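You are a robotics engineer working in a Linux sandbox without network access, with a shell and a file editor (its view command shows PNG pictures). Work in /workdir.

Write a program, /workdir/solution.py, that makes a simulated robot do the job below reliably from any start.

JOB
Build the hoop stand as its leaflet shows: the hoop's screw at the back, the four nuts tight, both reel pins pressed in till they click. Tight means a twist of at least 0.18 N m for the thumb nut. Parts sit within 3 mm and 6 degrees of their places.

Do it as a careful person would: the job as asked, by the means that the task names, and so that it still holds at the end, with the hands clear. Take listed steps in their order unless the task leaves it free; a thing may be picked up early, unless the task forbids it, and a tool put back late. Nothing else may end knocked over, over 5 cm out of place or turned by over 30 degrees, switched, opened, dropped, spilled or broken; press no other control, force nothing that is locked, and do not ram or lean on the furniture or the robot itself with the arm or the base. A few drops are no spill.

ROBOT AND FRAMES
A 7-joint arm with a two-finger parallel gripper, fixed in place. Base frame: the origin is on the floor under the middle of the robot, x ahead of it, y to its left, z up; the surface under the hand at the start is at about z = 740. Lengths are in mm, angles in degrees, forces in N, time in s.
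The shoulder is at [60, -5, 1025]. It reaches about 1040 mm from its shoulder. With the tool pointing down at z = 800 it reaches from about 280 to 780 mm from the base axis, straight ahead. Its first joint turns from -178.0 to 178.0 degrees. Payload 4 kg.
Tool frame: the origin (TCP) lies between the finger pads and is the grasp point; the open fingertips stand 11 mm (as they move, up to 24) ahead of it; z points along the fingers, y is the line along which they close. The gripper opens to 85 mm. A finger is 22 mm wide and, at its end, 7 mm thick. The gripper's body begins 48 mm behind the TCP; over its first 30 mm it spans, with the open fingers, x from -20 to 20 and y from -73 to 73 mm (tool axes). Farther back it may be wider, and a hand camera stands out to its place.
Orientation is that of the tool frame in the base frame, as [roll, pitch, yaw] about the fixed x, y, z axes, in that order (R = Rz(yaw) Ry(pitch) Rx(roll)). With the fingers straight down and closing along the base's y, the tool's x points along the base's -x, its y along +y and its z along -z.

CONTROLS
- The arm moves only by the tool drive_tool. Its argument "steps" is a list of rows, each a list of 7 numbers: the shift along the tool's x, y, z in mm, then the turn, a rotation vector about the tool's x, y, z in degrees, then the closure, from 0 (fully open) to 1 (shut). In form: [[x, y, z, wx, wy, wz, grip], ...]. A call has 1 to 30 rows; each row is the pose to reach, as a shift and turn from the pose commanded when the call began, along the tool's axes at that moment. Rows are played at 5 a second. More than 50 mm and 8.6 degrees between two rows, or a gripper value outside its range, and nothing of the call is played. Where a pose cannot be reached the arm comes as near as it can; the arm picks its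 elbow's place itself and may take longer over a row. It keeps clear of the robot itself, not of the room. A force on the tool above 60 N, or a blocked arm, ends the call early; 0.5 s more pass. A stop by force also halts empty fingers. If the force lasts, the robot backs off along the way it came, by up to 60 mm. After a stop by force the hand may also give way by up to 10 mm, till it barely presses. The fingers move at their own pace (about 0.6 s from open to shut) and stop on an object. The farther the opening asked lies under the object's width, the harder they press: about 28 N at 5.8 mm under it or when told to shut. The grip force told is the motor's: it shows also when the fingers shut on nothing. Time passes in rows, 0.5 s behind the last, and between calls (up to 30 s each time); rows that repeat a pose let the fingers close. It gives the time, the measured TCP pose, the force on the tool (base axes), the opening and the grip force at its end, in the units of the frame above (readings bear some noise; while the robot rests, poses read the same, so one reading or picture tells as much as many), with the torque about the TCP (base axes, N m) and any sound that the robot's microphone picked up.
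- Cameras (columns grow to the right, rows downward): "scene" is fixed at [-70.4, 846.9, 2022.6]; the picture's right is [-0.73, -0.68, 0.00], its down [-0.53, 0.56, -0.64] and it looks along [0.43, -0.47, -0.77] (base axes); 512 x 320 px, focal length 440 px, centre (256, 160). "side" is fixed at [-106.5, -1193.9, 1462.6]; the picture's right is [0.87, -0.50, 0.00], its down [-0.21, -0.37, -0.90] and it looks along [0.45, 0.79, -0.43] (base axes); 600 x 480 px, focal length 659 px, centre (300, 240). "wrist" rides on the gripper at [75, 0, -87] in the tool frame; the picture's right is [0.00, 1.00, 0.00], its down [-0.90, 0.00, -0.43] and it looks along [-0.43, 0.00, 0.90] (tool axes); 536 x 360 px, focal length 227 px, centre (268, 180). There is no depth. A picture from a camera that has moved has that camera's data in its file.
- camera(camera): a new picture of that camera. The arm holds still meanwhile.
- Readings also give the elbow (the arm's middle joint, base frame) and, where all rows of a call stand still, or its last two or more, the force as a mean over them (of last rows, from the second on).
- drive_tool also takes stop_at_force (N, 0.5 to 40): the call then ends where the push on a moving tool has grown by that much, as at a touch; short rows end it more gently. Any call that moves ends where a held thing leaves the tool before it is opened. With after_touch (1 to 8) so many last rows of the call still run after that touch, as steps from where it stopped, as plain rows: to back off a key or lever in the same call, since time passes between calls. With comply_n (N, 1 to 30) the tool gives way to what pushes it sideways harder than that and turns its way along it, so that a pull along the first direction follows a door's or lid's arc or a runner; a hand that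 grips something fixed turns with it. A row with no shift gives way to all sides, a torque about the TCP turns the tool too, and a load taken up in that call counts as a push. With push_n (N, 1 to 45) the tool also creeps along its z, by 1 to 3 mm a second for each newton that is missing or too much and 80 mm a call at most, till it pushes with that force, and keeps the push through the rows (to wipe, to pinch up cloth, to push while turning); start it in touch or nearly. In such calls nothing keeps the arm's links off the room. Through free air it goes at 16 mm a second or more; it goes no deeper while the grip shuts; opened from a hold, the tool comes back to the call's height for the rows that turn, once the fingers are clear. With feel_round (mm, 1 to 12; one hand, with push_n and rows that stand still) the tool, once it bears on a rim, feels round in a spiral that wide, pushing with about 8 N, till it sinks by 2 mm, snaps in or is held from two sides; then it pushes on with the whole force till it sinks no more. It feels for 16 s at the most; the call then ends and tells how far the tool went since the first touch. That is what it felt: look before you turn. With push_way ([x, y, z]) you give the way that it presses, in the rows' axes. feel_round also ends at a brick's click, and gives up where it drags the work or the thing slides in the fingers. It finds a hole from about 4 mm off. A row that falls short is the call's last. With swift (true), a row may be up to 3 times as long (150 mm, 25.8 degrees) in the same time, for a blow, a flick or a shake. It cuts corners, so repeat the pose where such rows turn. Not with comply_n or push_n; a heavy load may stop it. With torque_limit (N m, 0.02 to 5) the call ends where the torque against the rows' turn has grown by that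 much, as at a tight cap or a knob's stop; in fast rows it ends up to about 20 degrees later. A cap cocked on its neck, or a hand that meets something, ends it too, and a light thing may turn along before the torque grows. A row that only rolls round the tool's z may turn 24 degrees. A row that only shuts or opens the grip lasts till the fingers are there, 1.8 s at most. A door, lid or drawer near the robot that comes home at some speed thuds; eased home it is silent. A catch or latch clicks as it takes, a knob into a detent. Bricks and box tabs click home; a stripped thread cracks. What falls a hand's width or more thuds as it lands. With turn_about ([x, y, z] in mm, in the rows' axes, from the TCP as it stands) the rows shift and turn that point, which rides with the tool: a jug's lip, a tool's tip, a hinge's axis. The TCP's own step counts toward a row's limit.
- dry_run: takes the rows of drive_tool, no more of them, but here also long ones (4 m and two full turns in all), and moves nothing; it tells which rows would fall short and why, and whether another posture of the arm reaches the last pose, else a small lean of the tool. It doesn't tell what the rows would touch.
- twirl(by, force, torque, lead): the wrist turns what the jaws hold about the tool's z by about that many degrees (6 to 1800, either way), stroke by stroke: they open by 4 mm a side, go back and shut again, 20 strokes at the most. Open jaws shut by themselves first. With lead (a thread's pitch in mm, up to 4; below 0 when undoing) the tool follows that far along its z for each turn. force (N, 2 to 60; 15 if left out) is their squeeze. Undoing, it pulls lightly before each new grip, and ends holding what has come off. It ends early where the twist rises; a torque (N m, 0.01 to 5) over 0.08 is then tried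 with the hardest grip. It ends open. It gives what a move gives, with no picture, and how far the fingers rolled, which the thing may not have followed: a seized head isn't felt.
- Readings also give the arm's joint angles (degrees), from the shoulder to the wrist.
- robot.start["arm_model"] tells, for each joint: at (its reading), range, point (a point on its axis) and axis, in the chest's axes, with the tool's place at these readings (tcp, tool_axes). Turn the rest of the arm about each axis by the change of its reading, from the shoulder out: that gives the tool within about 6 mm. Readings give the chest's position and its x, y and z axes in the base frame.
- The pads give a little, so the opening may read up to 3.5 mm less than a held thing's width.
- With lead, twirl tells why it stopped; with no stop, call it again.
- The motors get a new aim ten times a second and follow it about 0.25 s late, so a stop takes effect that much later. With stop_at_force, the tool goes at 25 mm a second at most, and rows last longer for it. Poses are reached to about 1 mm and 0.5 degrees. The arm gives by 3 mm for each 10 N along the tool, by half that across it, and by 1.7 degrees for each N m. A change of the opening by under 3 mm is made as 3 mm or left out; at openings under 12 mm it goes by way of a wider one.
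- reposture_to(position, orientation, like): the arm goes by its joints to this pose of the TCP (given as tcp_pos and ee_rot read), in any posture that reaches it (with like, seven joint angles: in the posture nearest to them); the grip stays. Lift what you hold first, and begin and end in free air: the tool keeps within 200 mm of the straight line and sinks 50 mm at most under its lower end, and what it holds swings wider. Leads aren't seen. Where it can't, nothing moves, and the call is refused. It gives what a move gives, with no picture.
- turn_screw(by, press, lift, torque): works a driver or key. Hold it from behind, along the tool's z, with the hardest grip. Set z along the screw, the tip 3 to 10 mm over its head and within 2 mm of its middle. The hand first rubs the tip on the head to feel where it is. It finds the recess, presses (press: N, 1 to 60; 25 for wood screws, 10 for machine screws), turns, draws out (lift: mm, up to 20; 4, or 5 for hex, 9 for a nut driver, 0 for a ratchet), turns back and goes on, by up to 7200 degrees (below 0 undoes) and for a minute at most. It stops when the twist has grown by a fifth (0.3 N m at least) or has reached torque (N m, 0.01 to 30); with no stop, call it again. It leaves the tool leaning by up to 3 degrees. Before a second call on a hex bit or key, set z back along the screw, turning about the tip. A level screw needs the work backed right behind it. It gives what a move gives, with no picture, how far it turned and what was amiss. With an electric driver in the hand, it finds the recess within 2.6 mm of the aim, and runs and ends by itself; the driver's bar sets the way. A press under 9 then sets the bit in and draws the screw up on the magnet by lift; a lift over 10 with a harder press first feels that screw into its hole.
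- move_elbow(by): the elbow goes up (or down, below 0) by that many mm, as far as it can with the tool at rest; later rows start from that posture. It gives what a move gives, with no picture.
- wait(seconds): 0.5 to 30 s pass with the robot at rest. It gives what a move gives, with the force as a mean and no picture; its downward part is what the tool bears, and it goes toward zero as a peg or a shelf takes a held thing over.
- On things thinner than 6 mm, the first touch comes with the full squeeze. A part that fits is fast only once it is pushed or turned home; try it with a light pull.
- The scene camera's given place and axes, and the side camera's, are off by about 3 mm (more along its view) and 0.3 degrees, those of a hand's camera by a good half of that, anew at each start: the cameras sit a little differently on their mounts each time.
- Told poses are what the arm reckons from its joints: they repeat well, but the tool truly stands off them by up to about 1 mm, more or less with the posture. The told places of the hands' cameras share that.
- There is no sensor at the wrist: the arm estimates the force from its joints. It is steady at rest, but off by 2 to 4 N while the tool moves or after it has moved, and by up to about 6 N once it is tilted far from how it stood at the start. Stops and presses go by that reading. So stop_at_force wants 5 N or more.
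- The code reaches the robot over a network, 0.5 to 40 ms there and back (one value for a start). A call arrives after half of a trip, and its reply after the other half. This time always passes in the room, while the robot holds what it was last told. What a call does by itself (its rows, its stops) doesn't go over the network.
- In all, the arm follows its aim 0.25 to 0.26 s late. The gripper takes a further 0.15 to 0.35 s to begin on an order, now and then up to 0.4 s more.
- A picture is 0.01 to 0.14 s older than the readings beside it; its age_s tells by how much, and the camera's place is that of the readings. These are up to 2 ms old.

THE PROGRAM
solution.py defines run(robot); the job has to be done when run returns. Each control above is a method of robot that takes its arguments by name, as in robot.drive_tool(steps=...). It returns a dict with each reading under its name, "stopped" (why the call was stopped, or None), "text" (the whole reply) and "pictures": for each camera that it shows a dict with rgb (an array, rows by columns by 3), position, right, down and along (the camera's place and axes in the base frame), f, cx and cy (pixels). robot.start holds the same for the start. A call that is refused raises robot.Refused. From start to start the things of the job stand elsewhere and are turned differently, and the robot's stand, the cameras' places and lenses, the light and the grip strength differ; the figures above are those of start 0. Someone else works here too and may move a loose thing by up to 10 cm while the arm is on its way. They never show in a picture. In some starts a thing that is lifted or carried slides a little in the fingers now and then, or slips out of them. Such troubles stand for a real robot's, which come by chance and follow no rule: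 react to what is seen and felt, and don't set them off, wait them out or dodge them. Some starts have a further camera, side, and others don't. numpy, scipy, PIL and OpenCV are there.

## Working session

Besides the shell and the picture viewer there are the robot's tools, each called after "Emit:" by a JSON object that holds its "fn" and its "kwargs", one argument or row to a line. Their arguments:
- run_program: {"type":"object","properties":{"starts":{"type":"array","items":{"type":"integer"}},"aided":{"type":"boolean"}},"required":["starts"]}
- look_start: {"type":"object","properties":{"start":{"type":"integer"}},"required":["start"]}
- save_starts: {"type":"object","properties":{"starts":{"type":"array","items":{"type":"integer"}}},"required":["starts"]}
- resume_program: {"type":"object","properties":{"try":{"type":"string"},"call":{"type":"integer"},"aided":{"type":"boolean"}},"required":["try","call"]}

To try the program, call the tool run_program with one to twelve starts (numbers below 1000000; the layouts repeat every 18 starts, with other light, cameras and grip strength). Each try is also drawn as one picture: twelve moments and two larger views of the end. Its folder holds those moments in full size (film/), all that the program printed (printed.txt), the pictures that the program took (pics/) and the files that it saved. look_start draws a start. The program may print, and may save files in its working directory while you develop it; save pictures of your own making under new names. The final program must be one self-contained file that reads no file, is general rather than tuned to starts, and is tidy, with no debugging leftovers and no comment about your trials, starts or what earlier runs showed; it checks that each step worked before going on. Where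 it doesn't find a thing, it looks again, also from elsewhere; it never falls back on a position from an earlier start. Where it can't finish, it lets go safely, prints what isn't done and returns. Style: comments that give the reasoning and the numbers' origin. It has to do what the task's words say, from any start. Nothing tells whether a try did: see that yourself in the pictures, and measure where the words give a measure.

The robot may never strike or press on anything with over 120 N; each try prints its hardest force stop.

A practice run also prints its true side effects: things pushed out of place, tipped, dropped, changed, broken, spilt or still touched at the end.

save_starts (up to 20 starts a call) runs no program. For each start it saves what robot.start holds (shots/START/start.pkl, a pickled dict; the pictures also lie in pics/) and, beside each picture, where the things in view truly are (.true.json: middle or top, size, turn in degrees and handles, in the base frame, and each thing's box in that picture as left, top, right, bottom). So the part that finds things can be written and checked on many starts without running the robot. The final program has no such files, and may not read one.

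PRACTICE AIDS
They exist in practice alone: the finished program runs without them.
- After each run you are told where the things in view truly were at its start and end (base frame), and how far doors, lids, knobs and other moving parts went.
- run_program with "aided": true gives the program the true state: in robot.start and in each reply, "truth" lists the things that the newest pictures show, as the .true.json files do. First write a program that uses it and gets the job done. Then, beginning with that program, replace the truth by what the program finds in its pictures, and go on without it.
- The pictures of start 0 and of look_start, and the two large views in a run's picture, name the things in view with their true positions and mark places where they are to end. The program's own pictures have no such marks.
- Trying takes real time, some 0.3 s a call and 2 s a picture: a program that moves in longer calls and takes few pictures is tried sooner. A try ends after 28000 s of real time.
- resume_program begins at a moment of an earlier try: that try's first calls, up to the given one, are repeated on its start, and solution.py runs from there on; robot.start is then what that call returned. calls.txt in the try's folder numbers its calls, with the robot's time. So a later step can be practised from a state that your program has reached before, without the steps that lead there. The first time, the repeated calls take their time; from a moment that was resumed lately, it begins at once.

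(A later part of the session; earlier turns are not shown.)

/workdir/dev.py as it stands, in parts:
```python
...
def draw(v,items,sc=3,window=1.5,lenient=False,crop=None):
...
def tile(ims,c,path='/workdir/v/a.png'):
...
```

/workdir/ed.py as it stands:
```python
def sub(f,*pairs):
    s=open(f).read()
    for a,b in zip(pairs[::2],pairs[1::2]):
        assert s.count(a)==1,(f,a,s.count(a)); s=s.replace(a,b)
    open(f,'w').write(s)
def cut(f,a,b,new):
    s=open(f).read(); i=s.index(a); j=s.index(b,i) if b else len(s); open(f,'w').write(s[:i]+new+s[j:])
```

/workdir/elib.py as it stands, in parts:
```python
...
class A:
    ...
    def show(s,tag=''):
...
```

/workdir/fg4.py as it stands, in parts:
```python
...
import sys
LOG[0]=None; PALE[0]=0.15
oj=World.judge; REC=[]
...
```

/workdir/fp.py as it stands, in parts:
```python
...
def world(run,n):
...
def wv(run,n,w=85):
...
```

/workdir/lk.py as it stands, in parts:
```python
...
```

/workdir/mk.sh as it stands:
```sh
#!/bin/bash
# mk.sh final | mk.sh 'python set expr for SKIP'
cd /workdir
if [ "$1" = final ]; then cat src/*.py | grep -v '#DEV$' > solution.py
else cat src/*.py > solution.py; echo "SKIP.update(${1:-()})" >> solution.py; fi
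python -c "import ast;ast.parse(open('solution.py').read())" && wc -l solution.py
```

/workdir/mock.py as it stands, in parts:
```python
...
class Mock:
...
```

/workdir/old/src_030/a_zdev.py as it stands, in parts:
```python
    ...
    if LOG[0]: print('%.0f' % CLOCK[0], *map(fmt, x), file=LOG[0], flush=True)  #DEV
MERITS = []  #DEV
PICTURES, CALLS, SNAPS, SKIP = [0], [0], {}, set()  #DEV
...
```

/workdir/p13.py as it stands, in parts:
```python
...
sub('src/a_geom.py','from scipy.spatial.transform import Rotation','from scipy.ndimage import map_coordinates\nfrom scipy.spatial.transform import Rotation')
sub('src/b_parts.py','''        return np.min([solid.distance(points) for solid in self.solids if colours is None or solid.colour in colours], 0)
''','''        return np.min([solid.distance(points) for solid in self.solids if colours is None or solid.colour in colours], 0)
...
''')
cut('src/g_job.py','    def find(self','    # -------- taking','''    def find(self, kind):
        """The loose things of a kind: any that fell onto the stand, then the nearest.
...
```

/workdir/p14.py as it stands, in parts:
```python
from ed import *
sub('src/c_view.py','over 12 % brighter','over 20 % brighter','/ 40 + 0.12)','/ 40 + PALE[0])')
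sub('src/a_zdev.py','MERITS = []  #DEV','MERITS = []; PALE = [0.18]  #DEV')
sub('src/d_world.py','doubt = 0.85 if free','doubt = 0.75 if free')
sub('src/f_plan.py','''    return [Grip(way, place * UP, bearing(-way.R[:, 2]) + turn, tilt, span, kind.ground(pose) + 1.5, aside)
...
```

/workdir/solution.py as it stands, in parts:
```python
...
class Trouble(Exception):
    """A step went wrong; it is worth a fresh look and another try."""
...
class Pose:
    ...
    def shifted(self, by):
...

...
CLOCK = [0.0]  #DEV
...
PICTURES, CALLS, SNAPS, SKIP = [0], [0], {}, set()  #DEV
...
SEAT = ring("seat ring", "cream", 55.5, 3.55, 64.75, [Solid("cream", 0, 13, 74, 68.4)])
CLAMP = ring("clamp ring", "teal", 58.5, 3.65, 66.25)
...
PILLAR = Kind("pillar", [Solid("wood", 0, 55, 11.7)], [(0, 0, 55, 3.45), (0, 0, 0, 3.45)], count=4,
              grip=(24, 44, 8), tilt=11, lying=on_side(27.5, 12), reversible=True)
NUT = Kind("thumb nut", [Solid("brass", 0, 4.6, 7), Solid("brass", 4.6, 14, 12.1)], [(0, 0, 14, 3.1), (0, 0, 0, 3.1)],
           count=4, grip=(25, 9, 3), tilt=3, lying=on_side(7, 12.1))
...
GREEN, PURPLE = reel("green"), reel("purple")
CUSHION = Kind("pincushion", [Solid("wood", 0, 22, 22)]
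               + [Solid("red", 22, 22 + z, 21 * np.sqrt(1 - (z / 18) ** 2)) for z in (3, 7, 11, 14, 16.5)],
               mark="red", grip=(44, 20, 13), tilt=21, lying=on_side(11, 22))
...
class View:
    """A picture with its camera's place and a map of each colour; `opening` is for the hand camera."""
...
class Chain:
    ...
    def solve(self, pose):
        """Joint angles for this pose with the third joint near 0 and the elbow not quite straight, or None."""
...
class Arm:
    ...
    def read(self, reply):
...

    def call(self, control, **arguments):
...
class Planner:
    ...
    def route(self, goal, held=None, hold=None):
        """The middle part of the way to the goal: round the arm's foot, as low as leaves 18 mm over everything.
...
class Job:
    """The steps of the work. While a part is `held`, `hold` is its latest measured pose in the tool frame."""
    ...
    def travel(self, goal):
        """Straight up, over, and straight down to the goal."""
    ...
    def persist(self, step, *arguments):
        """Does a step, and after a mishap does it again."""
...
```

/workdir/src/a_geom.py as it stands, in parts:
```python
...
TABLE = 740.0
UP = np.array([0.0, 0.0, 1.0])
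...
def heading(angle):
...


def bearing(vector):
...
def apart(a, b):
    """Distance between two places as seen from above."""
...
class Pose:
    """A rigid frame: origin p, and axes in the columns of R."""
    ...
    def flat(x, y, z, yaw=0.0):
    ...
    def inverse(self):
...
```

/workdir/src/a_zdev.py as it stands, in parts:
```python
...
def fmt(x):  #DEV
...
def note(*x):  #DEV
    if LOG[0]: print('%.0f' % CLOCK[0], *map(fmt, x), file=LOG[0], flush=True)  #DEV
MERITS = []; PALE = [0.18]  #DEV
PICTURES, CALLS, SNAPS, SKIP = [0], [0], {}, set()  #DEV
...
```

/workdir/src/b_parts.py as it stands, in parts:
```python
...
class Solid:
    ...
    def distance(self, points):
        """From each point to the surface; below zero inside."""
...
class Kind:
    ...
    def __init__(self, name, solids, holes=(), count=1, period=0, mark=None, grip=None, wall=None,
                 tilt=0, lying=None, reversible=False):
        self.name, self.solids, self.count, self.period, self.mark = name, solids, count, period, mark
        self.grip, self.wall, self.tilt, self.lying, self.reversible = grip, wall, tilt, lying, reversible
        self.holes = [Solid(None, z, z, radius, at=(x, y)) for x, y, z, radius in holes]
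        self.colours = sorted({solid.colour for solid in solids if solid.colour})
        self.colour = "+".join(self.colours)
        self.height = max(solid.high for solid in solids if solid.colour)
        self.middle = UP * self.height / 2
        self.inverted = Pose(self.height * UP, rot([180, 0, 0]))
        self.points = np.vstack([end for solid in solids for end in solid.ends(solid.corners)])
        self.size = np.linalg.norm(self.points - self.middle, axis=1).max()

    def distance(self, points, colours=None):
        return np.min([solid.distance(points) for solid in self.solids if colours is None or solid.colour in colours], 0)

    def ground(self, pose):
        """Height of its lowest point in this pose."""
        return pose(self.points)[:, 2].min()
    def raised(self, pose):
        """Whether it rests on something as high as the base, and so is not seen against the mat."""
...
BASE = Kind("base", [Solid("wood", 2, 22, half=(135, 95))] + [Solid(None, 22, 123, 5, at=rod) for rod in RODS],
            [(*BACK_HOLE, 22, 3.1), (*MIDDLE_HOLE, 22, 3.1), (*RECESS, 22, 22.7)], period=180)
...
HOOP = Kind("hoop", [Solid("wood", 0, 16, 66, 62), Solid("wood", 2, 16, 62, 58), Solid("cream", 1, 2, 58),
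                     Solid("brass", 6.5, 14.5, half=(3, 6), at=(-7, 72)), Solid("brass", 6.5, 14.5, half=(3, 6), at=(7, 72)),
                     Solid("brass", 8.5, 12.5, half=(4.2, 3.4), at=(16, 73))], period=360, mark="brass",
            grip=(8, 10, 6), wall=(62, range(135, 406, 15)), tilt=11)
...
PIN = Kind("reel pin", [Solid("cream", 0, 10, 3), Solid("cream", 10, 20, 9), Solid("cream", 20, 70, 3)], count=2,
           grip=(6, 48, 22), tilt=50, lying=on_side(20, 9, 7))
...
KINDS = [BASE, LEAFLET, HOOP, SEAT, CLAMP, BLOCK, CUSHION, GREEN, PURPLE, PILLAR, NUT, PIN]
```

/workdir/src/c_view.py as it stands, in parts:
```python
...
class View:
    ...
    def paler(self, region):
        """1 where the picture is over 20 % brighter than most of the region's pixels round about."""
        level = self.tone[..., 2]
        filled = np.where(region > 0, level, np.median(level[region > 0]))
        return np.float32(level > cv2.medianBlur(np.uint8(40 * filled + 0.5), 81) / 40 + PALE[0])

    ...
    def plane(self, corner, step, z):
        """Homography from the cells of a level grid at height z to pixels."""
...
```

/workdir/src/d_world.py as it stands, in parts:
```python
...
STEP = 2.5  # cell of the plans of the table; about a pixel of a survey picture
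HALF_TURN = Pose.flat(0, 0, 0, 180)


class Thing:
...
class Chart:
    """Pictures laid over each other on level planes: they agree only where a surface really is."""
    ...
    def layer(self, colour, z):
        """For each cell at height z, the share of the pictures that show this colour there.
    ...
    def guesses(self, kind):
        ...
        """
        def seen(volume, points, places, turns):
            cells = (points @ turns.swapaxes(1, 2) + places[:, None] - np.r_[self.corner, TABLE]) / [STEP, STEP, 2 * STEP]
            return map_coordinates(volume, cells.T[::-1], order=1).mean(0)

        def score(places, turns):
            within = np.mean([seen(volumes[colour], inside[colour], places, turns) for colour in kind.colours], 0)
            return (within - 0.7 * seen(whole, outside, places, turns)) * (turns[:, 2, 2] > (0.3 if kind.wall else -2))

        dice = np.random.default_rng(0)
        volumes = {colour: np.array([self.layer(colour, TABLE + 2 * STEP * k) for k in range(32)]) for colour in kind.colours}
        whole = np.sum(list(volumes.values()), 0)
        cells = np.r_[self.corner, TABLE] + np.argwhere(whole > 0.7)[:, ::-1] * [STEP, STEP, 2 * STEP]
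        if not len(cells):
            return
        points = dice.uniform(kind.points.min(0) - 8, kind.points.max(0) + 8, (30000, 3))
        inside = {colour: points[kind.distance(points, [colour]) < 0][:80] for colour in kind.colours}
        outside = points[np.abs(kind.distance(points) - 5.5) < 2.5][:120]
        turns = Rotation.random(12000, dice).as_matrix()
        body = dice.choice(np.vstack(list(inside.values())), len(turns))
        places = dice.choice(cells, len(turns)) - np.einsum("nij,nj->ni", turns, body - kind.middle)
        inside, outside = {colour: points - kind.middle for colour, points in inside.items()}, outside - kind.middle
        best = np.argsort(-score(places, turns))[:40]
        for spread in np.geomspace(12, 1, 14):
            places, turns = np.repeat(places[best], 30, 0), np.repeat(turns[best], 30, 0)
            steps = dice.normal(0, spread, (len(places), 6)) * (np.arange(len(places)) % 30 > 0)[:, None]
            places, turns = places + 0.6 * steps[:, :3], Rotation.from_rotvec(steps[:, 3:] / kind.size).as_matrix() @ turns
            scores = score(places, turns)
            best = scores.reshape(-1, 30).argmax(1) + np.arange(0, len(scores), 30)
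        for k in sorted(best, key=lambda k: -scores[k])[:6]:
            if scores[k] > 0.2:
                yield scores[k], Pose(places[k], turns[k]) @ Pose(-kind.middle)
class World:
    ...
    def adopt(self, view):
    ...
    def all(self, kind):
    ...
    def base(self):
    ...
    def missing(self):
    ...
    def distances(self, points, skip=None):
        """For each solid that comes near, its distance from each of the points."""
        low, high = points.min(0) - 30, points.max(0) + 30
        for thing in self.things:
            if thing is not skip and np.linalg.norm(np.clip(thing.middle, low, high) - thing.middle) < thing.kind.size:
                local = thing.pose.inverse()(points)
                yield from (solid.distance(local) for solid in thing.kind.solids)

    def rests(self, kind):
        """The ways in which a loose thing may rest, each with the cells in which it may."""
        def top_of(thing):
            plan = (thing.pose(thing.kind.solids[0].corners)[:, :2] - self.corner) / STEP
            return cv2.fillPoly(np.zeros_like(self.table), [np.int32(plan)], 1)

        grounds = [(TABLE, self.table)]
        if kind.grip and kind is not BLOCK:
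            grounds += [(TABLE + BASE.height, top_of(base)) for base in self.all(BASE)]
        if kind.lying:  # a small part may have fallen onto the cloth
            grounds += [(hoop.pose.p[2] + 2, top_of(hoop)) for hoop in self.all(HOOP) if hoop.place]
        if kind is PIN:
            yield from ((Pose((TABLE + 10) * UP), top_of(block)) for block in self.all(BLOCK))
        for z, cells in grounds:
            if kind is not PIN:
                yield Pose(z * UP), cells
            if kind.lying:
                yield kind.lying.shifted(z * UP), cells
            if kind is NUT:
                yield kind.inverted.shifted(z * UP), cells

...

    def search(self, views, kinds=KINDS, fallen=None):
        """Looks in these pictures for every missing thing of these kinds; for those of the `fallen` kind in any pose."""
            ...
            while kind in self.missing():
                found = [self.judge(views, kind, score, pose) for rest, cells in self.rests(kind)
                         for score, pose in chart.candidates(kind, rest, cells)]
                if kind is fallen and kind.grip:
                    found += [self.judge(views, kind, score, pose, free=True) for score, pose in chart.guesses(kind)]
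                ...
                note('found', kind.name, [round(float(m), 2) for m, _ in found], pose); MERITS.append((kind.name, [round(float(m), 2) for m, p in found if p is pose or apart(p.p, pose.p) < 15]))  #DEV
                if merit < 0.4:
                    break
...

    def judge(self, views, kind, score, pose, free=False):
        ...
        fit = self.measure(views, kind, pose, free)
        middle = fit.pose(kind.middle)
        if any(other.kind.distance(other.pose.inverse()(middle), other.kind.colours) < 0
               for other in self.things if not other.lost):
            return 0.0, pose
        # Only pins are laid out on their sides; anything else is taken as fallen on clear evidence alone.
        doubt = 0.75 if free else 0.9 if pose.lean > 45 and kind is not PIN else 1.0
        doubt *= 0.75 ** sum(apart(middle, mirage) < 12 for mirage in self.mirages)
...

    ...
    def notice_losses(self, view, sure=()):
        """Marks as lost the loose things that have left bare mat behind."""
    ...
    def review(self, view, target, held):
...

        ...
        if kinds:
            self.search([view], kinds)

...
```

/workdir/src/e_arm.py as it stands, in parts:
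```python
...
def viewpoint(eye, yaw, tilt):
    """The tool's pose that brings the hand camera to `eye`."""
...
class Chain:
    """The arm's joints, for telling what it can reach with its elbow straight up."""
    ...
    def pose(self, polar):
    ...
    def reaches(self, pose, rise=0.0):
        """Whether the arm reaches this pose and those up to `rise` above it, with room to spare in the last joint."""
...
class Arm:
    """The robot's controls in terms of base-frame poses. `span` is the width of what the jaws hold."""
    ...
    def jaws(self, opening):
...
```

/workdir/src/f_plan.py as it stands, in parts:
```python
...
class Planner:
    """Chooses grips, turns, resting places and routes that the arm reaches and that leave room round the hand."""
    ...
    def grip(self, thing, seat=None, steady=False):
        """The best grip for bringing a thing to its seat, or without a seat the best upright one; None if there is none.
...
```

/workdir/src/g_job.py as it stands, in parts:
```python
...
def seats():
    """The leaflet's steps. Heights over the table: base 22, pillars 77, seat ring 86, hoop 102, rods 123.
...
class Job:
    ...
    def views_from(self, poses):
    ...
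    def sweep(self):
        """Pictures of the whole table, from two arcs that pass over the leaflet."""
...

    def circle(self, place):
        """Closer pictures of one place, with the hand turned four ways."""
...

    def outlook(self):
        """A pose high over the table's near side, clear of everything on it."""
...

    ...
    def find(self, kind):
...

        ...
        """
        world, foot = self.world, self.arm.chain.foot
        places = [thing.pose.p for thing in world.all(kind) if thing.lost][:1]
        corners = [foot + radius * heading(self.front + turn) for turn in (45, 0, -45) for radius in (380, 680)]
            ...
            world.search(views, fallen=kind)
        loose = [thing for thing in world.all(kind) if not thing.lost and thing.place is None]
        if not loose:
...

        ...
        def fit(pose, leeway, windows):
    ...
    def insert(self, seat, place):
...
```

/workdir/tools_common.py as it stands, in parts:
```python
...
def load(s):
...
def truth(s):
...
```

```bash
cd /workdir; cat > p15.py <<'EOF'
from ed import *
sub('src/c_view.py','over 20 % brighter','over 15 % brighter','/ 40 + PALE[0])','/ 40 + 0.14)')
sub('src/a_zdev.py','MERITS = []; PALE = [0.18]  #DEV','MERITS = []  #DEV')
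cut('src/d_world.py','    def rests(self, kind):','        if kind is PIN:\n            yield from','''    def rests(self, kind, fallen):
        """The ways in which a loose thing may rest, each with the cells in which it may. A fallen one may lie on the stand."""
        def top_of(thing):
            plan = (thing.pose(thing.kind.solids[0].corners)[:, :2] - self.corner) / STEP
            return cv2.fillPoly(np.zeros_like(self.table), [np.int32(plan)], 1)

        grounds = [(TABLE, self.table)]
        if fallen:
            grounds.append((TABLE + BASE.height, top_of(self.base)))
            grounds += [(hoop.pose.p[2] + 2, top_of(hoop)) for hoop in self.all(HOOP) if hoop.place and kind.lying]
''')
cut('src/d_world.py','    def search(self, views','        for thing in self.things:\n            if not thing.lost:\n                chart.explain','''    def search(self, views, kinds=KINDS, fallen=None, bar=PLAIN):
        """Looks in these pictures for every missing thing of these kinds; for those of the `fallen` kind in any pose."""
        chart = Chart(views, self.corner, self.size)
        inland = cv2.erode(self.table, np.ones((11, 11), np.uint8))  # a strip of pale floor would pass for a pin
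        for view, unexplained in zip(views, chart.unexplained):
            unexplained *= cv2.warpPerspective(inland, view.plane(self.corner, STEP, TABLE), view.shape[::-1])
''')
sub('src/d_world.py','in self.rests(kind)','in self.rests(kind, kind is fallen)','if kind is fallen and kind.grip:','if kind is fallen:',
'if merit < 0.4:','if merit < bar:',
'self.search([view], kinds)','self.search([view], kinds, bar=CLEAR)',
'''HALF_TURN = Pose.flat(0, 0, 0, 180)
''','''HALF_TURN = Pose.flat(0, 0, 0, 180)
PLAIN, CLEAR = 0.4, 0.55  # merits of a find: true ones come to 0.55 to 0.95, chance likenesses seldom to 0.5
''',
'''doubt = 0.75 if free else 0.9 if pose.lean > 45 and kind is not PIN else 1.0''',
'''doubt = 0.75 if free else 0.9 if kind.raised(pose) or pose.lean > 45 and kind is not PIN else 1.0''')
cut('src/g_job.py','        world, foot = self.world, self.arm.chain.foot\n        places','        loose = [thing for thing in world.all(kind) if not thing.lost','''        world, foot, views = self.world, self.arm.chain.foot, []
        places = [thing.pose.p for thing in world.all(kind) if thing.lost][:1]
        corners = [foot + radius * heading(self.front + turn) for turn in (45, 0, -45) for radius in (380, 680)]
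        for attempt, place in enumerate(places + [None] + corners):
            if kind not in world.missing():
                break
            self.arm.jaws(85)
            for view in self.sweep() if place is None else self.circle(place):
                world.notice_losses(world.adopt(view))
                views.append(view)
            note('find', kind.name, place, PICTURES[0], len(views))  #DEV
            world.search(views, fallen=None if kind is BASE else kind, bar=CLEAR if attempt < len(places) else PLAIN)
''')
EOF
python p15.py; sed -i 's/PALE\[0\]=0.15//; s/LOG\[0\]=None; $/LOG[0]=None/' fg3.py fg4.py; grep -n "^LOG" fg3.py fg4.py
(OMP_NUM_THREADS=1 timeout 550 python fg3.py 245 247 > /tmp/a.txt 2>&1 &  OMP_NUM_THREADS=1 timeout 550 python fg3.py 248 252 > /tmp/b.txt 2>&1; wait); cat /tmp/a.txt /tmp/b.txt | cut -c1-170
```

```text
fg3.py:4:LOG[0]=None
fg4.py:3:LOG[0]=None
245 bare 9 pill 0.27/0.38/0.44 nut 0.00/0.00/0.00 pin 0.25/0.22/0.33 reel 0.00/0.00/0.15 pinc 0.00/0.00/0.09 ring 0.00/0.00/0.09 hoop 0.00/0.00/0.00 ring 0.00/0.00/0.00
245 circ 31 pill 0.24/0.25/0.34 nut 0.00/0.00/0.00 pin 0.22/0.19/0.28 reel 0.00/0.00/0.13 pinc 0.00/0.00/0.00 ring 0.00/0.00/0.00
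245 one  15 pill 0.26/0.00/0.00 nut 0.00/0.00/0.00 pin 0.34/0.00/0.00 reel 0.00/0.00/0.00 pinc 0.00/0.00/0.00
245 one  24 pill 0.26/0.00/0.00 nut 0.00/0.00/0.00 pin 0.24/0.00/0.00 reel 0.00/0.00/0.00 pinc 0.00/0.00/0.00
245 one  39 pill 0.34/0.00/0.00 nut 0.00/0.00/0.00 pin 0.24/0.00/0.00 reel 0.00/0.00/0.00 pinc 0.00/0.00/0.00
245 one  50 pill 0.33/0.00/0.00 nut 0.00/0.00/0.00 pin 0.19/0.00/0.00 reel 0.00/0.00/0.00 pinc 0.00/0.00/0.00
245 one  73 pill 0.30/0.00/0.00 nut 0.00/0.00/0.00 pin 0.44/0.00/0.00 reel 0.00/0.00/0.00 pinc 0.22/0.00/0.00
245 one  87 pill 0.38/0.00/0.00 nut 0.00/0.00/0.00 pin 0.00/0.00/0.00 reel 0.00/0.00/0.00 pinc 0.00/0.00/0.00
247 bare 9 pill 0.19/0.29/0.35 nut 0.00/0.00/0.00 pin 0.23/0.20/0.32 reel 0.00/0.00/0.12 pinc 0.00/0.00/0.00 ring 0.00/0.00/0.00 hoop 0.00/0.00/0.00 ring 0.00/0.00/0.00
247 circ 33 pill 0.00/0.00/0.00 nut 0.00/0.00/0.00 pin 0.00/0.00/0.26 reel 0.00/0.00/0.00 pinc 0.00/0.00/0.00 ring 0.00/0.00/0.00
247 one  15 pill 0.29/0.00/0.00 nut 0.00/0.00/0.00 pin 0.00/0.00/0.00 reel 0.00/0.00/0.00 pinc 0.00/0.00/0.00
247 one  26 pill 0.00/0.00/0.00 nut 0.00/0.00/0.00 pin 0.34/0.00/0.00 reel 0.00/0.00/0.00 pinc 0.00/0.00/0.00
247 one  39 pill 0.34/0.00/0.00 nut 0.00/0.00/0.00 pin 0.31/0.00/0.00 reel 0.00/0.00/0.00 pinc 0.00/0.00/0.00
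247 one  50 pill 0.48/0.00/0.00 nut 0.00/0.00/0.00 pin 0.29/0.00/0.00 reel 0.00/0.00/0.00 pinc 0.00/0.00/0.00
247 one  70 pill 0.30/0.00/0.00 nut 0.00/0.00/0.00 pin 0.71/0.00/0.00 reel 0.00/0.00/0.00 pinc 0.00/0.00/0.00
247 one  80 pill 0.28/0.00/0.00 nut 0.00/0.00/0.00 pin 0.21/0.00/0.00 reel 0.00/0.00/0.00 pinc 0.00/0.00/0.00
248 bare 9 pill 0.16/0.23/0.26 nut 0.00/0.00/0.00 pin 0.22/0.19/0.34 reel 0.00/0.00/0.11 pinc 0.00/0.00/0.00 ring 0.00/0.00/0.00 hoop 0.00/0.00/0.00 ring 0.00/0.00/0.00
248 circ 36 pill 0.17/0.16/0.37 nut 0.00/0.00/0.00 pin 0.18/0.20/0.32 reel 0.00/0.00/0.00 pinc 0.00/0.00/0.00 ring 0.00/0.00/0.00
248 one  15 pill 0.00/0.00/0.00 nut 0.00/0.00/0.00 pin 0.00/0.00/0.00 reel 0.00/0.00/0.00 pinc 0.00/0.00/0.00
248 one  24 pill 0.24/0.00/0.00 nut 0.00/0.00/0.00 pin 0.46/0.00/0.00 reel 0.00/0.00/0.00 pinc 0.00/0.00/0.00
248 one  45 pill 0.27/0.00/0.00 nut 0.00/0.00/0.00 pin 0.00/0.00/0.00 reel 0.00/0.00/0.00 pinc 0.00/0.00/0.00
248 one  56 pill 0.21/0.00/0.00 nut 0.00/0.00/0.00 pin 0.00/0.00/0.00 reel 0.00/0.00/0.00 pinc 0.00/0.00/0.00
248 one  78 pill 0.00/0.00/0.00 nut 0.00/0.00/0.00 pin 0.60/0.00/0.00 reel 0.00/0.00/0.00 pinc 0.19/0.00/0.00
248 one  87 pill 0.35/0.00/0.00 nut 0.00/0.00/0.00 pin 0.00/0.00/0.00 reel 0.00/0.00/0.00 pinc 0.00/0.00/0.00
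252 bare 9 pill 0.22/0.35/0.34 nut 0.00/0.00/0.00 pin 0.26/0.26/0.34 reel 0.00/0.00/0.16 pinc 0.00/0.00/0.00 ring 0.00/0.00/0.00 hoop 0.00/0.00/0.00 ring 0.00/0.00/0.00
252 circ 31 pill 0.24/0.35/0.40 nut 0.00/0.00/0.00 pin 0.15/0.00/0.33 reel 0.00/0.00/0.14 pinc 0.00/0.00/0.13 ring 0.00/0.00/0.00
252 one  15 pill 0.22/0.00/0.00 nut 0.00/0.00/0.00 pin 0.35/0.00/0.00 reel 0.00/0.00/0.00 pinc 0.00/0.00/0.00
252 one  24 pill 0.28/0.00/0.00 nut 0.00/0.00/0.00 pin 0.38/0.00/0.00 reel 0.00/0.00/0.00 pinc 0.00/0.00/0.00
252 one  40 pill 0.25/0.00/0.00 nut 0.00/0.00/0.00 pin 0.23/0.00/0.00 reel 0.00/0.00/0.00 pinc 0.00/0.00/0.00
252 one  53 pill 0.33/0.00/0.00 nut 0.00/0.00/0.00 pin 0.18/0.00/0.00 reel 0.00/0.00/0.00 pinc 0.00/0.00/0.00
252 one  73 pill 0.32/0.00/0.00 nut 0.00/0.00/0.00 pin 0.53/0.00/0.00 reel 0.00/0.00/0.00 pinc 0.15/0.00/0.00
252 one  82 pill 0.37/0.00/0.00 nut 0.00/0.00/0.00 pin 0.15/0.00/0.00 reel 0.00/0.00/0.00 pinc 0.00/0.00/0.00
```

```bash
cd /workdir; grep -v '      \. ' runs/029_start241/log.txt | awk '$1>1640 && $1<1730' | grep -v refit | cut -c1-200; ls runs/029_start241 | head
```

```text
1642 travel [508.65 -121.28 927.35] top 943.20
1646 travel [630.37 -15.14 943.00] top 943.00
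1653 CONFIRM2 reel pin 0.09 9 [0.48 -1.17 0.02 -0.13 -0.05 0.00]
1653 TROUBLE the reel pin does not sit in its place
1655 travel [543.82 -68.50 972.60] top 972.60
1662 travel [612.18 -143.77 943.00] top 971.90
1668 travel [508.65 -121.28 927.35] top 943.60
1672 travel [630.37 -15.14 943.00] top 943.00
1679 find reel pin [584.14 -74.20 752.99] 98
1679 found reel pin [0.8, 0.53, 0.43, 0.75, 0.34] <586.5 -75.4 751.4 y-72.1 l97.0>
1681 travel [604.82 -132.11 831.51] top 942.60
1685 look 99 [605.10 -132.90 831.40]
1685 found reel pin [0.0, 0.0, 0.0, 0.0, 0.74, 0.0] <586.3 -74.9 773.4 y-72.0 l97.0>
1685 grip reel pin <586.3 -74.9 773.4 y-72.0 l97.0> [604.70 -131.51 788.51] yaw -71.97 tilt 0 w 6 26 slant 97.00
1687 travel [604.70 -131.51 853.51] top 853.51
1689 look 100 [604.40 -131.30 853.40]
1689 grip reel pin <586.1 -74.8 773.4 y-71.8 l97.0> [604.65 -131.33 788.51] yaw -71.81 tilt 0 w 6 26 slant 97.00
1696 TROUBLE the jaws did not shut on the reel pin
1698 travel [545.74 -69.03 972.60] top 972.60
1702 travel [614.06 -144.33 943.00] top 973.30
1707 travel [510.55 -121.79 927.35] top 942.70
1711 travel [632.32 -15.71 943.00] top 943.00
1718 find reel pin [586.06 -74.75 773.44] 104
1718 found reel pin [0.58, 0.55, 0.43, 0.55, 0.35] <589.2 -75.0 751.4 y-74.3 l97.0>
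1721 travel [605.30 -132.34 831.51] top 942.70
1725 look 105 [605.30 -131.20 831.40]
1725 found reel pin [0.0, 0.0, 0.0, 0.57, 0.0, 0.0] <589.4 -74.7 773.4 y-74.4 l97.0>
1725 grip reel pin <589.4 -74.7 773.4 y-74.4 l97.0> [602.64 -122.13 788.01] yaw 105.60 tilt 50 w 6 26 slant 47.00
1726 travel [602.64 -122.13 868.01] top 868.01
calls.txt
film
film.png
log.txt
pics
printed.txt
snaps.pkl
solution.py
```

```bash
cd /workdir; cat > fg5.py <<'EOF'
from fp import *
import mock
run='runs/029_start241'; W=world(run,94)
for t in W.all(PIN): print(fmt(t.pose),t.lost,t.place is not None)
S=pickle.load(open(run+'/snaps.pkl','rb')); print([k for k in S if k>85])
W=world(run,99); 
th=min(W.all(PIN),key=lambda t:apart(t.pose.p,[586,-75])); th.lost=True; th.place=None
V=[W.adopt(wv(run,n)) for n in (95,96,97,98)]
t0=time.time(); W.search(V,fallen=PIN); print(time.time()-t0, fmt(th.pose), fmt(W.base.pose.inverse()@th.pose))
tile([draw(v,[(PIN,th.pose)],sc=3,lenient=True,crop=400) for v in V+[W.adopt(wv(run,n,26)) for n in (99,100)]],3)
r=mock.Mock(2); P=Planner(Arm(r),W); g=P.grip(th,seats()[12]); print(g and (g.pose.p,g.tilt,g.width,g.opening,g.crowding,g.slant))
EOF
OMP_NUM_THREADS=1 python fg5.py
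```

```text
<584.0 -74.1 753.0 y-66.9 l0.0> False True
<637.5 -66.6 752.0 y-81.9 l0.0> False True
[86, 87, 88, 89, 90, 99, 100, 105, 106, 111, 112, 113, 114, 119, 120, 121, 122, 127, 132]
0 found reel pin [0.86, 0.53, 0.42, 0.76, 0.38, 0.7, 0.7, 0.69, 0.62, 0.6, 0.69] <586.5 -75.4 751.4 y-72.1 l97.0>
1.8912098407745361 <586.5 -75.4 751.4 y-72.1 l97.0> <101.5 10.2 11.4 y10.4 l97.0>
(array([ 604.81, -132.1 ,  766.44]), 0, 6, 26, np.float64(0.1641751255572008), 96.99999999999999)
```

View /workdir/v/a.png

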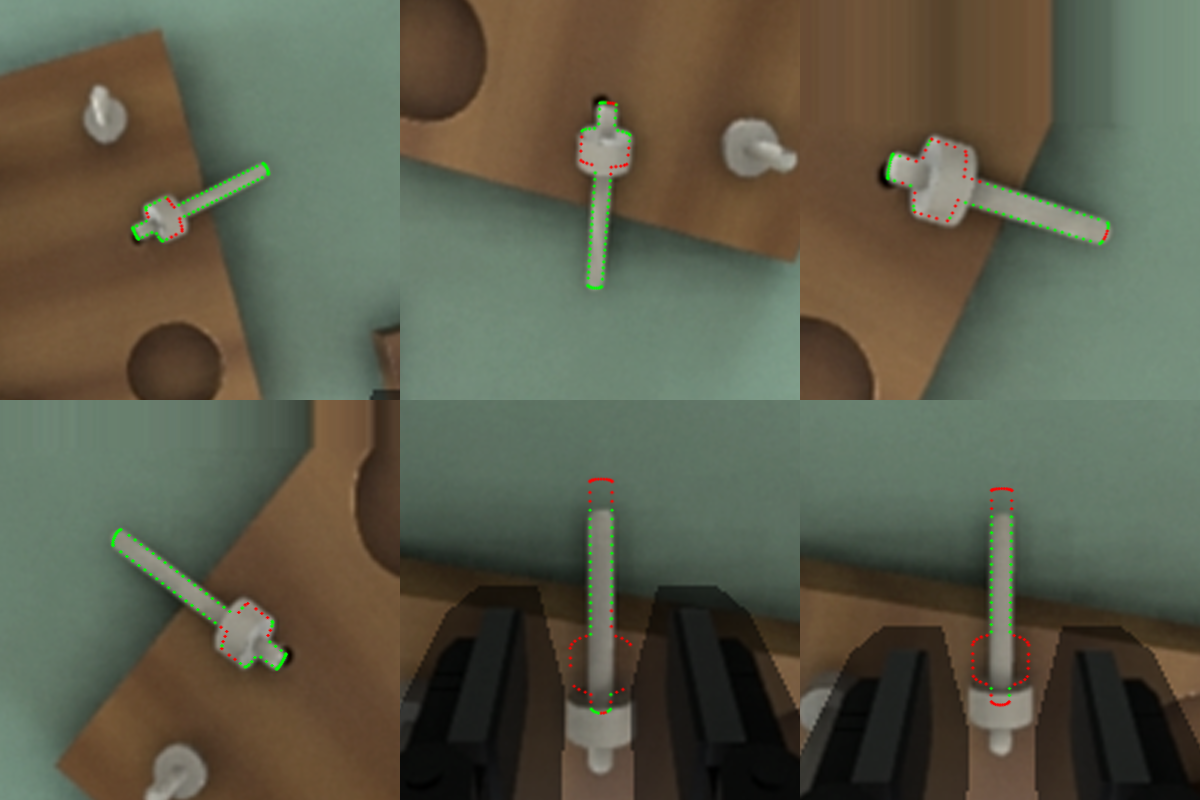

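```bash
cd /workdir; cat > p16.py <<'EOF'
from ed import *
sub('src/b_parts.py','''        self.size = np.linalg.norm(self.points - self.middle, axis=1).max()
''','''        self.size = np.linalg.norm(self.points - self.middle, axis=1).max()
        # Random points: in its body, in each of its colours, and in the air 3 to 8 from it.
        cloud = np.random.default_rng(0).uniform(self.points.min(0) - 8, self.points.max(0) + 8, (30000, 3))
        self.core = cloud[self.distance(cloud, self.colours) < 0][:200]
        self.cores = {colour: cloud[self.distance(cloud, [colour]) < 0][:80] for colour in self.colours}
        self.halo = cloud[np.abs(self.distance(cloud) - 5.5) < 2.5][:120]
''')
cut('src/d_world.py','        def seen(volume, points','        for spread in np.geomspace','''        def seen(volume, points, places, turns):
            points = (points - kind.middle) @ turns.swapaxes(1, 2) + places[:, None]
            return map_coordinates(volume, ((points - origin) / cell).T[::-1], order=1).mean(0)

        def score(places, turns):
            within = np.mean([seen(volumes[colour], core, places, turns) for colour, core in kind.cores.items()], 0)
            return (within - 0.7 * seen(whole, kind.halo, places, turns)) * (turns[:, 2, 2] > (0.3 if kind.wall else -2))

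        dice, origin, cell = np.random.default_rng(0), np.r_[self.corner, TABLE], STEP * np.array([1, 1, 2])
        volumes = {colour: np.array([self.layer(colour, TABLE + cell[2] * k) for k in range(32)]) for colour in kind.colours}
        whole = np.sum(list(volumes.values()), 0)
        cells = origin + cell * np.argwhere(whole > 0.7)[:, ::-1]
        if not len(cells):
            return
        turns = Rotation.random(12000, dice).as_matrix()
        places = dice.choice(cells, len(turns)) - np.einsum("nij,nj->ni", turns, dice.choice(kind.core, len(turns)) - kind.middle)
        best = np.argsort(-score(places, turns))[:40]
''')
sub('src/d_world.py','''        middle = fit.pose(kind.middle)
        if any(other.kind.distance(other.pose.inverse()(middle), other.kind.colours) < 0
               for other in self.things if not other.lost):
            return 0.0, pose
''','''        middle, core = fit.pose(kind.middle), fit.pose(kind.core)
        if any(np.mean(other.kind.distance(other.pose.inverse()(core), other.kind.colours) < 0) > 0.25
               for other in self.things if not other.lost):  # more than a pin in a hole accounts for
            return 0.0, pose
''')
cut('src/g_job.py','    def circle(self, place):','    def outlook(self):','''    def circle(self, place, spread=0.0):
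        """Closer pictures of one place with the hand turned four ways, from `spread` to each side so that heights show."""
        foot, poses = self.arm.chain.foot, []
        for turn, side, height, tilt in ((0, -0.6, 1080, 20), (120, 1, 1030, 0), (40, 1, 1000, -10), (-120, 1, 1030, 0)):
            yaw = bearing(place - foot) + turn
            eye = np.clip(apart(place, foot), 380, 680) * heading(yaw - turn) + side * spread * heading(yaw)
            poses.append(viewpoint(foot + eye + height * UP, yaw, tilt))
        return self.views_from(poses)

''')
sub('src/g_job.py','else self.circle(place):','else self.circle(place, 90):')
EOF
python p16.py; OMP_NUM_THREADS=1 python fg5.py; cat > /tmp/r.py <<'EOF'
import sys; sys.path.insert(0,'/workdir')
from mock import *
r=Mock(2); ch=Chain(r.start); foot=ch.foot
for rad in (380,450,550,620,680):
    out=[]
    for spread in (0,90):
        place=foot+rad*heading(20); o=''
        for turn, side, height, tilt in ((0, -0.6, 1080, 20), (120, 1, 1030, 0), (40, 1, 1000, -10), (-120, 1, 1030, 0)):
            yaw = bearing(place - foot) + turn
            eye = np.clip(apart(place, foot), 380, 680) * heading(yaw - turn) + side * spread * heading(yaw)
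            o+='x' if ch.reaches(viewpoint(foot + eye + height * UP, yaw, tilt)) else '-'
        out.append(o)
    print(rad,out)
EOF
python /tmp/r.py
```

```text
<584.0 -74.1 753.0 y-66.9 l0.0> False True
<637.5 -66.6 752.0 y-81.9 l0.0> False True
[86, 87, 88, 89, 90, 99, 100, 105, 106, 111, 112, 113, 114, 119, 120, 121, 122, 127, 132]
0 found reel pin [0.0, 0.53, 0.42, 0.76, 0.38, 0.69, 0.0, 0.69, 0.0, 0.68, 0.58] <586.5 -75.7 773.4 y-72.1 l97.0>
1.7391674518585205 <586.5 -75.7 773.4 y-72.1 l97.0> <101.8 10.1 33.4 y10.4 l97.0>
(array([ 597.14, -108.75,  779.97]), 0, 70, 85, np.float64(0.3057191973574496), 96.99999999999999)
380 ['xxxx', '-xxx']
450 ['xxxx', 'xxxx']
550 ['xxxx', 'xxxx']
620 ['xxxx', 'xxxx']
680 ['x-x-', 'xx-x']
```

```bash
cd /workdir; (OMP_NUM_THREADS=1 timeout 570 python t3.py 0 1 2 3 4 5 6 7 > /tmp/a.txt 2>&1 &  OMP_NUM_THREADS=1 timeout 570 python t3.py 8 9 10 11 12 13 14 17 > /tmp/b.txt 2>&1; wait); cat /tmp/a.txt /tmp/b.txt | cut -c1-200; (OMP_NUM_THREADS=1 python mock.py 0 1 2 3 4 5 6 7 > /tmp/a.txt 2>&1 &  OMP_NUM_THREADS=1 python mock.py 8 9 10 11 12 13 14 17 > /tmp/b.txt 2>&1; wait); cat /tmp/a.txt /tmp/b.txt | cut -c1-200
```

```text
0 11s [] [] [0.63 1.19 0.76 0.11 0.02 0.09]
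1 10s [] [('hoop', [2.7, -0.0, 0.0]), ('pincushion', [3.0, -0.0, 0.0])] [ 0.76 -1.05 -1.62 -0.03 -0.1  -0.16]
2 13s [] [] [ 1.44 -0.04 -1.19 -0.01 -0.1  -0.04]
3 10s [] [] [-0.34  0.09  1.16  0.09 -0.06 -0.03]
4 10s [] [] [-0.58  0.22 -2.71  0.06  0.07 -0.21]
5 11s [] [('seat ring', [2.6, 0.1, 0.0]), ('pillar', [2.7, 0.0, 0.0])] [-0.34  0.48  0.04 -0.07  0.01 -0.14]
6 10s [] [] [-0.42  1.34 -0.04  0.1  -0.05 -0.  ]
7 10s [] [] [ 0.61  0.26 -3.19 -0.03  0.01 -0.01]
8 10s [] [] [ 0.94 -1.72  0.96  0.12 -0.11 -0.01]
9 10s [] [('green reel', [2.8, 0.0, 0.0])] [ 1.29 -1.12 -3.82 -0.08 -0.05 -0.17]
10 10s [] [] [ 1.13 -1.29 -0.19  0.    0.06 -0.22]
11 13s [] [] [ 0.82 -1.71  2.22  0.13 -0.06 -0.05]
12 10s [] [('seat ring', [2.9, -0.0, 0.0]), ('pillar', [2.6, 0.0, 0.0]), ('pillar', [3.1, 0.0, 0.0]), ('pillar', [2.9, -0.0, 0.0])] [-0.59  0.24 -1.95  0.01 -0.08  0.  ]
13 11s [] [('pillar', [2.5, 0.0, 0.0])] [-0.53 -0.62  0.26  0.14 -0.05 -0.06]
14 14s [] [] [ 0.69 -0.06  0.59 -0.07 -0.15 -0.12]
17 13s [] [] [ 0.11  1.2  -0.75  0.08  0.03 -0.05]
0 954s robot, 13s cpu clamp t20 s19 w15 o35 c0.1; PARK; PARK; pin t0 s96 w70 o85 c0.6; PARK; pin t50 s47 w6 o26 c0.1; pin t50 s47 w6 o26 c0.1
1 932s robot, 9s cpu pin t0 s96 w6 o26 c0.2; PARK; pin t50 s47 w6 o26 c0.1; pin t0 s96 w18 o38 c0.1; PARK; pin t50 s47 w6 o26 c0.2; green t20 s19 w32 o52 c0.1
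j7! 180.2867632687642 at 0 [ 460.   -2. 1026.] 180
j7! 177.47997453879353 at 1 [ 463.    6. 1024.] 180
2 940s robot, 11s cpu pin t0 s96 w6 o26 c0.3; PARK; pin t50 s47 w6 o26 c0.1; pin t0 s0 w50 o70 c0.1; PARK; pin t50 s46 w6 o26 c0.2
3 924s robot, 10s cpu pillar t20 s19 w24 o44 c0.1; PARK; pin t50 s47 w6 o26 c0.1; pin t50 s46 w6 o19 c0.4; green t20 s19 w32 o52 c0.2
4 912s robot, 9s cpu pin t0 s96 w6 o26 c0.1; PARK; pin t50 s47 w6 o26 c0.2
5 932s robot, 9s cpu clamp t20 s19 w15 o35 c0.1; PARK; pin t0 s0 w50 o70 c0.1; PARK; pin t0 s96 w18 o38 c0.1; PARK; pin t50 s47 w6 o26 c0.2
6 974s robot, 11s cpu pillar t20 s19 w24 o44 c0.1; PARK; thumb t20 s19 w25 o45 c0.2; PARK; thumb t20 s19 w25 o45 c0.1; PARK; pin t0 s96 w70 o85 c0.3; PARK; pin t50 s46 w6 o26 c0.1; pin t0 s96 w6 o26 c
7 947s robot, 9s cpu pillar t20 s19 w24 o44 c0.1; PARK; pin t0 s96 w6 o26 c0.1; PARK; pin t50 s47 w6 o26 c0.1; pin t0 s96 w70 o85 c0.3; PARK; pin t50 s47 w6 o26 c0.1
8 970s robot, 11s cpu pillar t20 s19 w24 o44 c0.1; PARK; pillar t32 s32 w24 o44 c0.1; PARK; pin t0 s96 w18 o38 c0.3; PARK; pin t50 s47 w6 o26 c0.2; pin t0 s0 w50 o70 c0.1; PARK; pin t0 s96 w18 o38 c0.
9 965s robot, 12s cpu pillar t20 s19 w24 o44 c0.1; PARK; pillar t20 s19 w24 o44 c0.1; PARK; pin t0 s96 w6 o26 c0.4; PARK; pin t50 s47 w6 o26 c0.1; pin t0 s96 w70 o85 c0.3; PARK; pin t50 s47 w6 o26 c0.
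10 945s robot, 11s cpu pillar t20 s19 w24 o44 c0.1; PARK; pin t0 s96 w6 o26 c0.1; PARK; pin t50 s47 w6 o26 c0.1; pin t0 s96 w6 o26 c0.1; PARK; pin t50 s47 w6 o26 c0.2
11 942s robot, 9s cpu clamp t20 s19 w15 o35 c0.1; PARK; pin t0 s96 w70 o85 c0.6; PARK; pin t50 s47 w6 o26 c0.2; pin t0 s96 w70 o85 c0.3; PARK; pin t50 s47 w6 o26 c0.1
12 942s robot, 11s cpu pillar t32 s32 w24 o44 c0.1; PARK; pillar t50 s50 w24 o44 c0.1; PARK; pin t0 s96 w18 o38 c0.1; PARK; pin t50 s47 w6 o26 c0.1
13 931s robot, 14s cpu pillar t25 s25 w24 o44 c0.1; PARK; pin t0 s96 w18 o38 c1.1; PARK; pin t50 s46 w6 o26 c0.2
14 942s robot, 9s cpu clamp t20 s19 w15 o35 c0.1; PARK; pin t0 s96 w70 o85 c0.3; PARK; pin t50 s47 w6 o26 c0.2; pin t0 s96 w70 o85 c0.3; PARK; pin t50 s46 w6 o26 c0.2; green t20 s19 w32 o52 c0.1
17 975s robot, 11s cpu pillar t20 s19 w24 o44 c0.1; PARK; clamp t20 s19 w15 o35 c0.1; PARK; thumb t0 s0 w25 o45 c0.5; pin t0 s0 w50 o70 c1.2; PARK; pin t0 s96 w18 o38 c0.2; PARK; pin t50 s47 w6 o26 c0
```

```bash
cd /workdir; python - <<'EOF'
import json,glob
t=json.load(open(glob.glob('shots/2/pics/*scene.true.json')[0] if glob.glob('shots/2/pics/*scene.true.json') else glob.glob('shots/2/**/*.true.json',recursive=True)[0]))
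t=t if isinstance(t,list) else list(t.values())[0]
print(t[:3])
EOF
cat > drop.py <<'EOF'

# ---- practice hook: lets parts fall over the stand
ODDS = dict(PILLAR=.25, SEAT=.4, HOOP=.4, CLAMP=.4, NUT=.25, PIN=.4, GREEN=.4, PURPLE=.4, CUSHION=.6)
LIMIT = 1350
_insert, _find, _init, _view = Job.insert, Job.find, Job.__init__, Arm.view
TRUTH = {}
def init(self, robot):
    _init(self, robot)
    self.dice = np.random.default_rng(int(robot.start['pictures']['scene']['rgb'].sum()) + 1)
    odds = {globals()[k]: v for k, v in ODDS.items()}
    self.drops = [seat for seat in self.seats if self.dice.random() < odds[seat.kind]]
    self.dropped = None
def view(self):
    self.call("wait", seconds=0.5)
    reply = self.robot.camera(camera="wrist")
    PICTURES[0] += 1; CALLS[0] += 1
    TRUTH[PICTURES[0]] = reply.get('truth') or []
    pickle.dump(TRUTH, open('truths.pkl', 'wb'))
    return View(reply["pictures"]["wrist"], self.width, holding=bool(self.span))
def insert(self, seat, place):
    if seat not in self.drops:
        return _insert(self, seat, place)
    self.drops.remove(seat)
    high = (self.world.base.pose @ place @ self.hold.inverse()).shifted((seat.depth + 20) * UP)
    poses = self.planner.route(high, self.held, self.hold)
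    into = self.world.base.pose.inverse()
    over = [p for p in poses if (np.abs(into((p @ self.hold)(seat.kind.middle))[:2]) < (150, 110)).all() and self.arm.chain.solve(p) is not None] or [high]
    self.travel(over[self.dice.integers(len(over))])
    note('DROP', seat.kind.name, into @ self.arm.pose @ self.hold, 'call', CALLS[0] + 1)
    self.dropped = self.held
    self.arm.jaws(self.grip.width + 14)
    raise Trouble("the part slipped out of the fingers")
def find(self, kind):
    before = PICTURES[0]
    try:
        return _find(self, kind)
    finally:
        if PICTURES[0] > before:
            word = kind.name.split()[0 if kind in (GREEN, PURPLE, SEAT, CLAMP) else -1]
            seen = {}
            for n in range(before + 1, PICTURES[0] + 1):
                for t in TRUTH[n]:
                    if word in t['name'].split() and (kind is not HOOP or 'base' not in t['name']):
                        c = t.get('centre') or t.get('middle') or t.get('top')
                        seen[tuple(np.round(c).astype(int).tolist())] = (t.get('tilt'), t.get('yaw'))
            note('TRUE', kind.name, seen, 'MINE', [fmt(t.middle) + ' l%.0f' % t.pose.lean for t in self.world.all(kind) if not t.lost and t.place is None])
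def build(self):
    self.persist(self.survey)
    skip = 0
    for index, seat in enumerate(self.seats):
        if index < skip: continue
        if CLOCK[0] > LIMIT: return
        note('STEP', index, seat.kind.name, 'call', CALLS[0])
        try:
            self.persist(self.fill, seat)
            if seat.kind is NUT: seat.done = True
            elif not seat.done: self.persist(self.click, seat)
        except Impasse as impasse:
            note('IMPASSE', impasse); print('IMPASSE', index, impasse)
            skip = 11 if index < 7 else 15 if index in (11, 12) else 0
            for thing in self.world.all(seat.kind):
                if thing.place is None: thing.lost = False
Job.insert, Job.find, Job.__init__, Arm.view, Job.build = insert, find, init, view, build
EOF
./mk.sh; cat drop.py >> solution.py; python -c "
exec(open('/workdir/solution.py').read())"
```

```text
1772 solution.py
Traceback (most recent call last):
  File "<stdin>", line 4, in <module>
TypeError: 'float' object is not subscriptable
```

```bash
cd /workdir; python - <<'EOF'
import json,glob,pickle
f=glob.glob('shots/2/**/*.true.json',recursive=True)[0]
print(open(f).read()[:700])
p=glob.glob('runs/02[12]_start*/truth.pkl')[0]; print(pickle.load(open(p,'rb'))[:2])
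EOF
grep -l "truth" runs/021_start*/solution.py | head -1 | xargs grep -n truth
```

```text
{"time_s": 0.0, "things": [{"name": "hoop stand base", "centre": [519.0, 374.0, 801.0], "size": [270.0, 190.0, 123.0], "yaw": -48.0, "tilt": 0, "foot_top_z": [740.0, 863.0], "box": [388, 65, 536, 238]}, {"name": "seat ring", "centre": [243.0, 463.0, 746.0], "size": [149.0, 149.0, 13.0], "yaw": 34.0, "tilt": 0, "foot_top_z": [740.0, 753.0]}, {"name": "embroidery hoop", "centre": [757.0, 254.0, 748.0], "size": [132.0, 144.0, 16.0], "yaw": 37.0, "tilt": 0, "foot_top_z": [740.0, 756.0], "box": [352, 238, 423, 285]}, {"name": "clamp ring", "centre": [401.0, 646.0, 744.0], "size": [149.0, 149.0, 9.0], "yaw": 143.0, "tilt": 0, "foot_top_z": [740.0, 749.0]}, {"name": "stand pillar", "centre": [267.0
[{'name': 'hoop stand base', 'centre': [515.0, -100.0, 801.0], 'size': [270.0, 190.0, 123.0], 'yaw': -90.0, 'tilt': 0, 'foot_top_z': [740.0, 863.0]}, {'name': 'seat ring', 'centre': [414.0, 144.0, 746.0], 'size': [149.0, 149.0, 13.0], 'yaw': -168.0, 'tilt': 0, 'foot_top_z': [740.0, 753.0]}]
357:        print(tag,'t',o['time'],'p',o['tcp_pos'],'r',o['ee_rot'],'F',o['wrist_force'],'M',o['moment'],'w',o['grip_width'],o['grip_force'],o['stopped'] or '',[l for l in o['text'].split('\n') if l.split(':')[0] not in SKIP and l!=o['stopped']] or '',[k for k in o if k not in SKIP+('stopped','text','pictures','truth')] or '',file=s.f,flush=True)
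381:    def pic(s,name,cam='wrist',truth=None):
383:        pickle.dump(dict(P=P,tcp=s.pose.p,R=s.pose.R,w=s.o['grip_width'],truth=o.get('truth')),open(name+'.pkl','wb')); cv2.imwrite(name+'.png',P['rgb'][...,::-1]); s.show(name)
384:        if truth: s.say('     ',[(t['name'][-6:],t['centre'],t['yaw'],t['tilt']) for t in o['truth'] if any(x in t['name'] for x in truth.split(',')) and apart(t['centre'],s.pose.p)<150])
411:    a=A(robot); pickle.dump(robot.start['truth'],open('truth.pkl','wb'))
416:    b=[t for t in robot.start['truth'] if 'base' in t['name']][0]['centre']; az=a.k.azimuth(b); a.say('az',round(az0),round(az))
```

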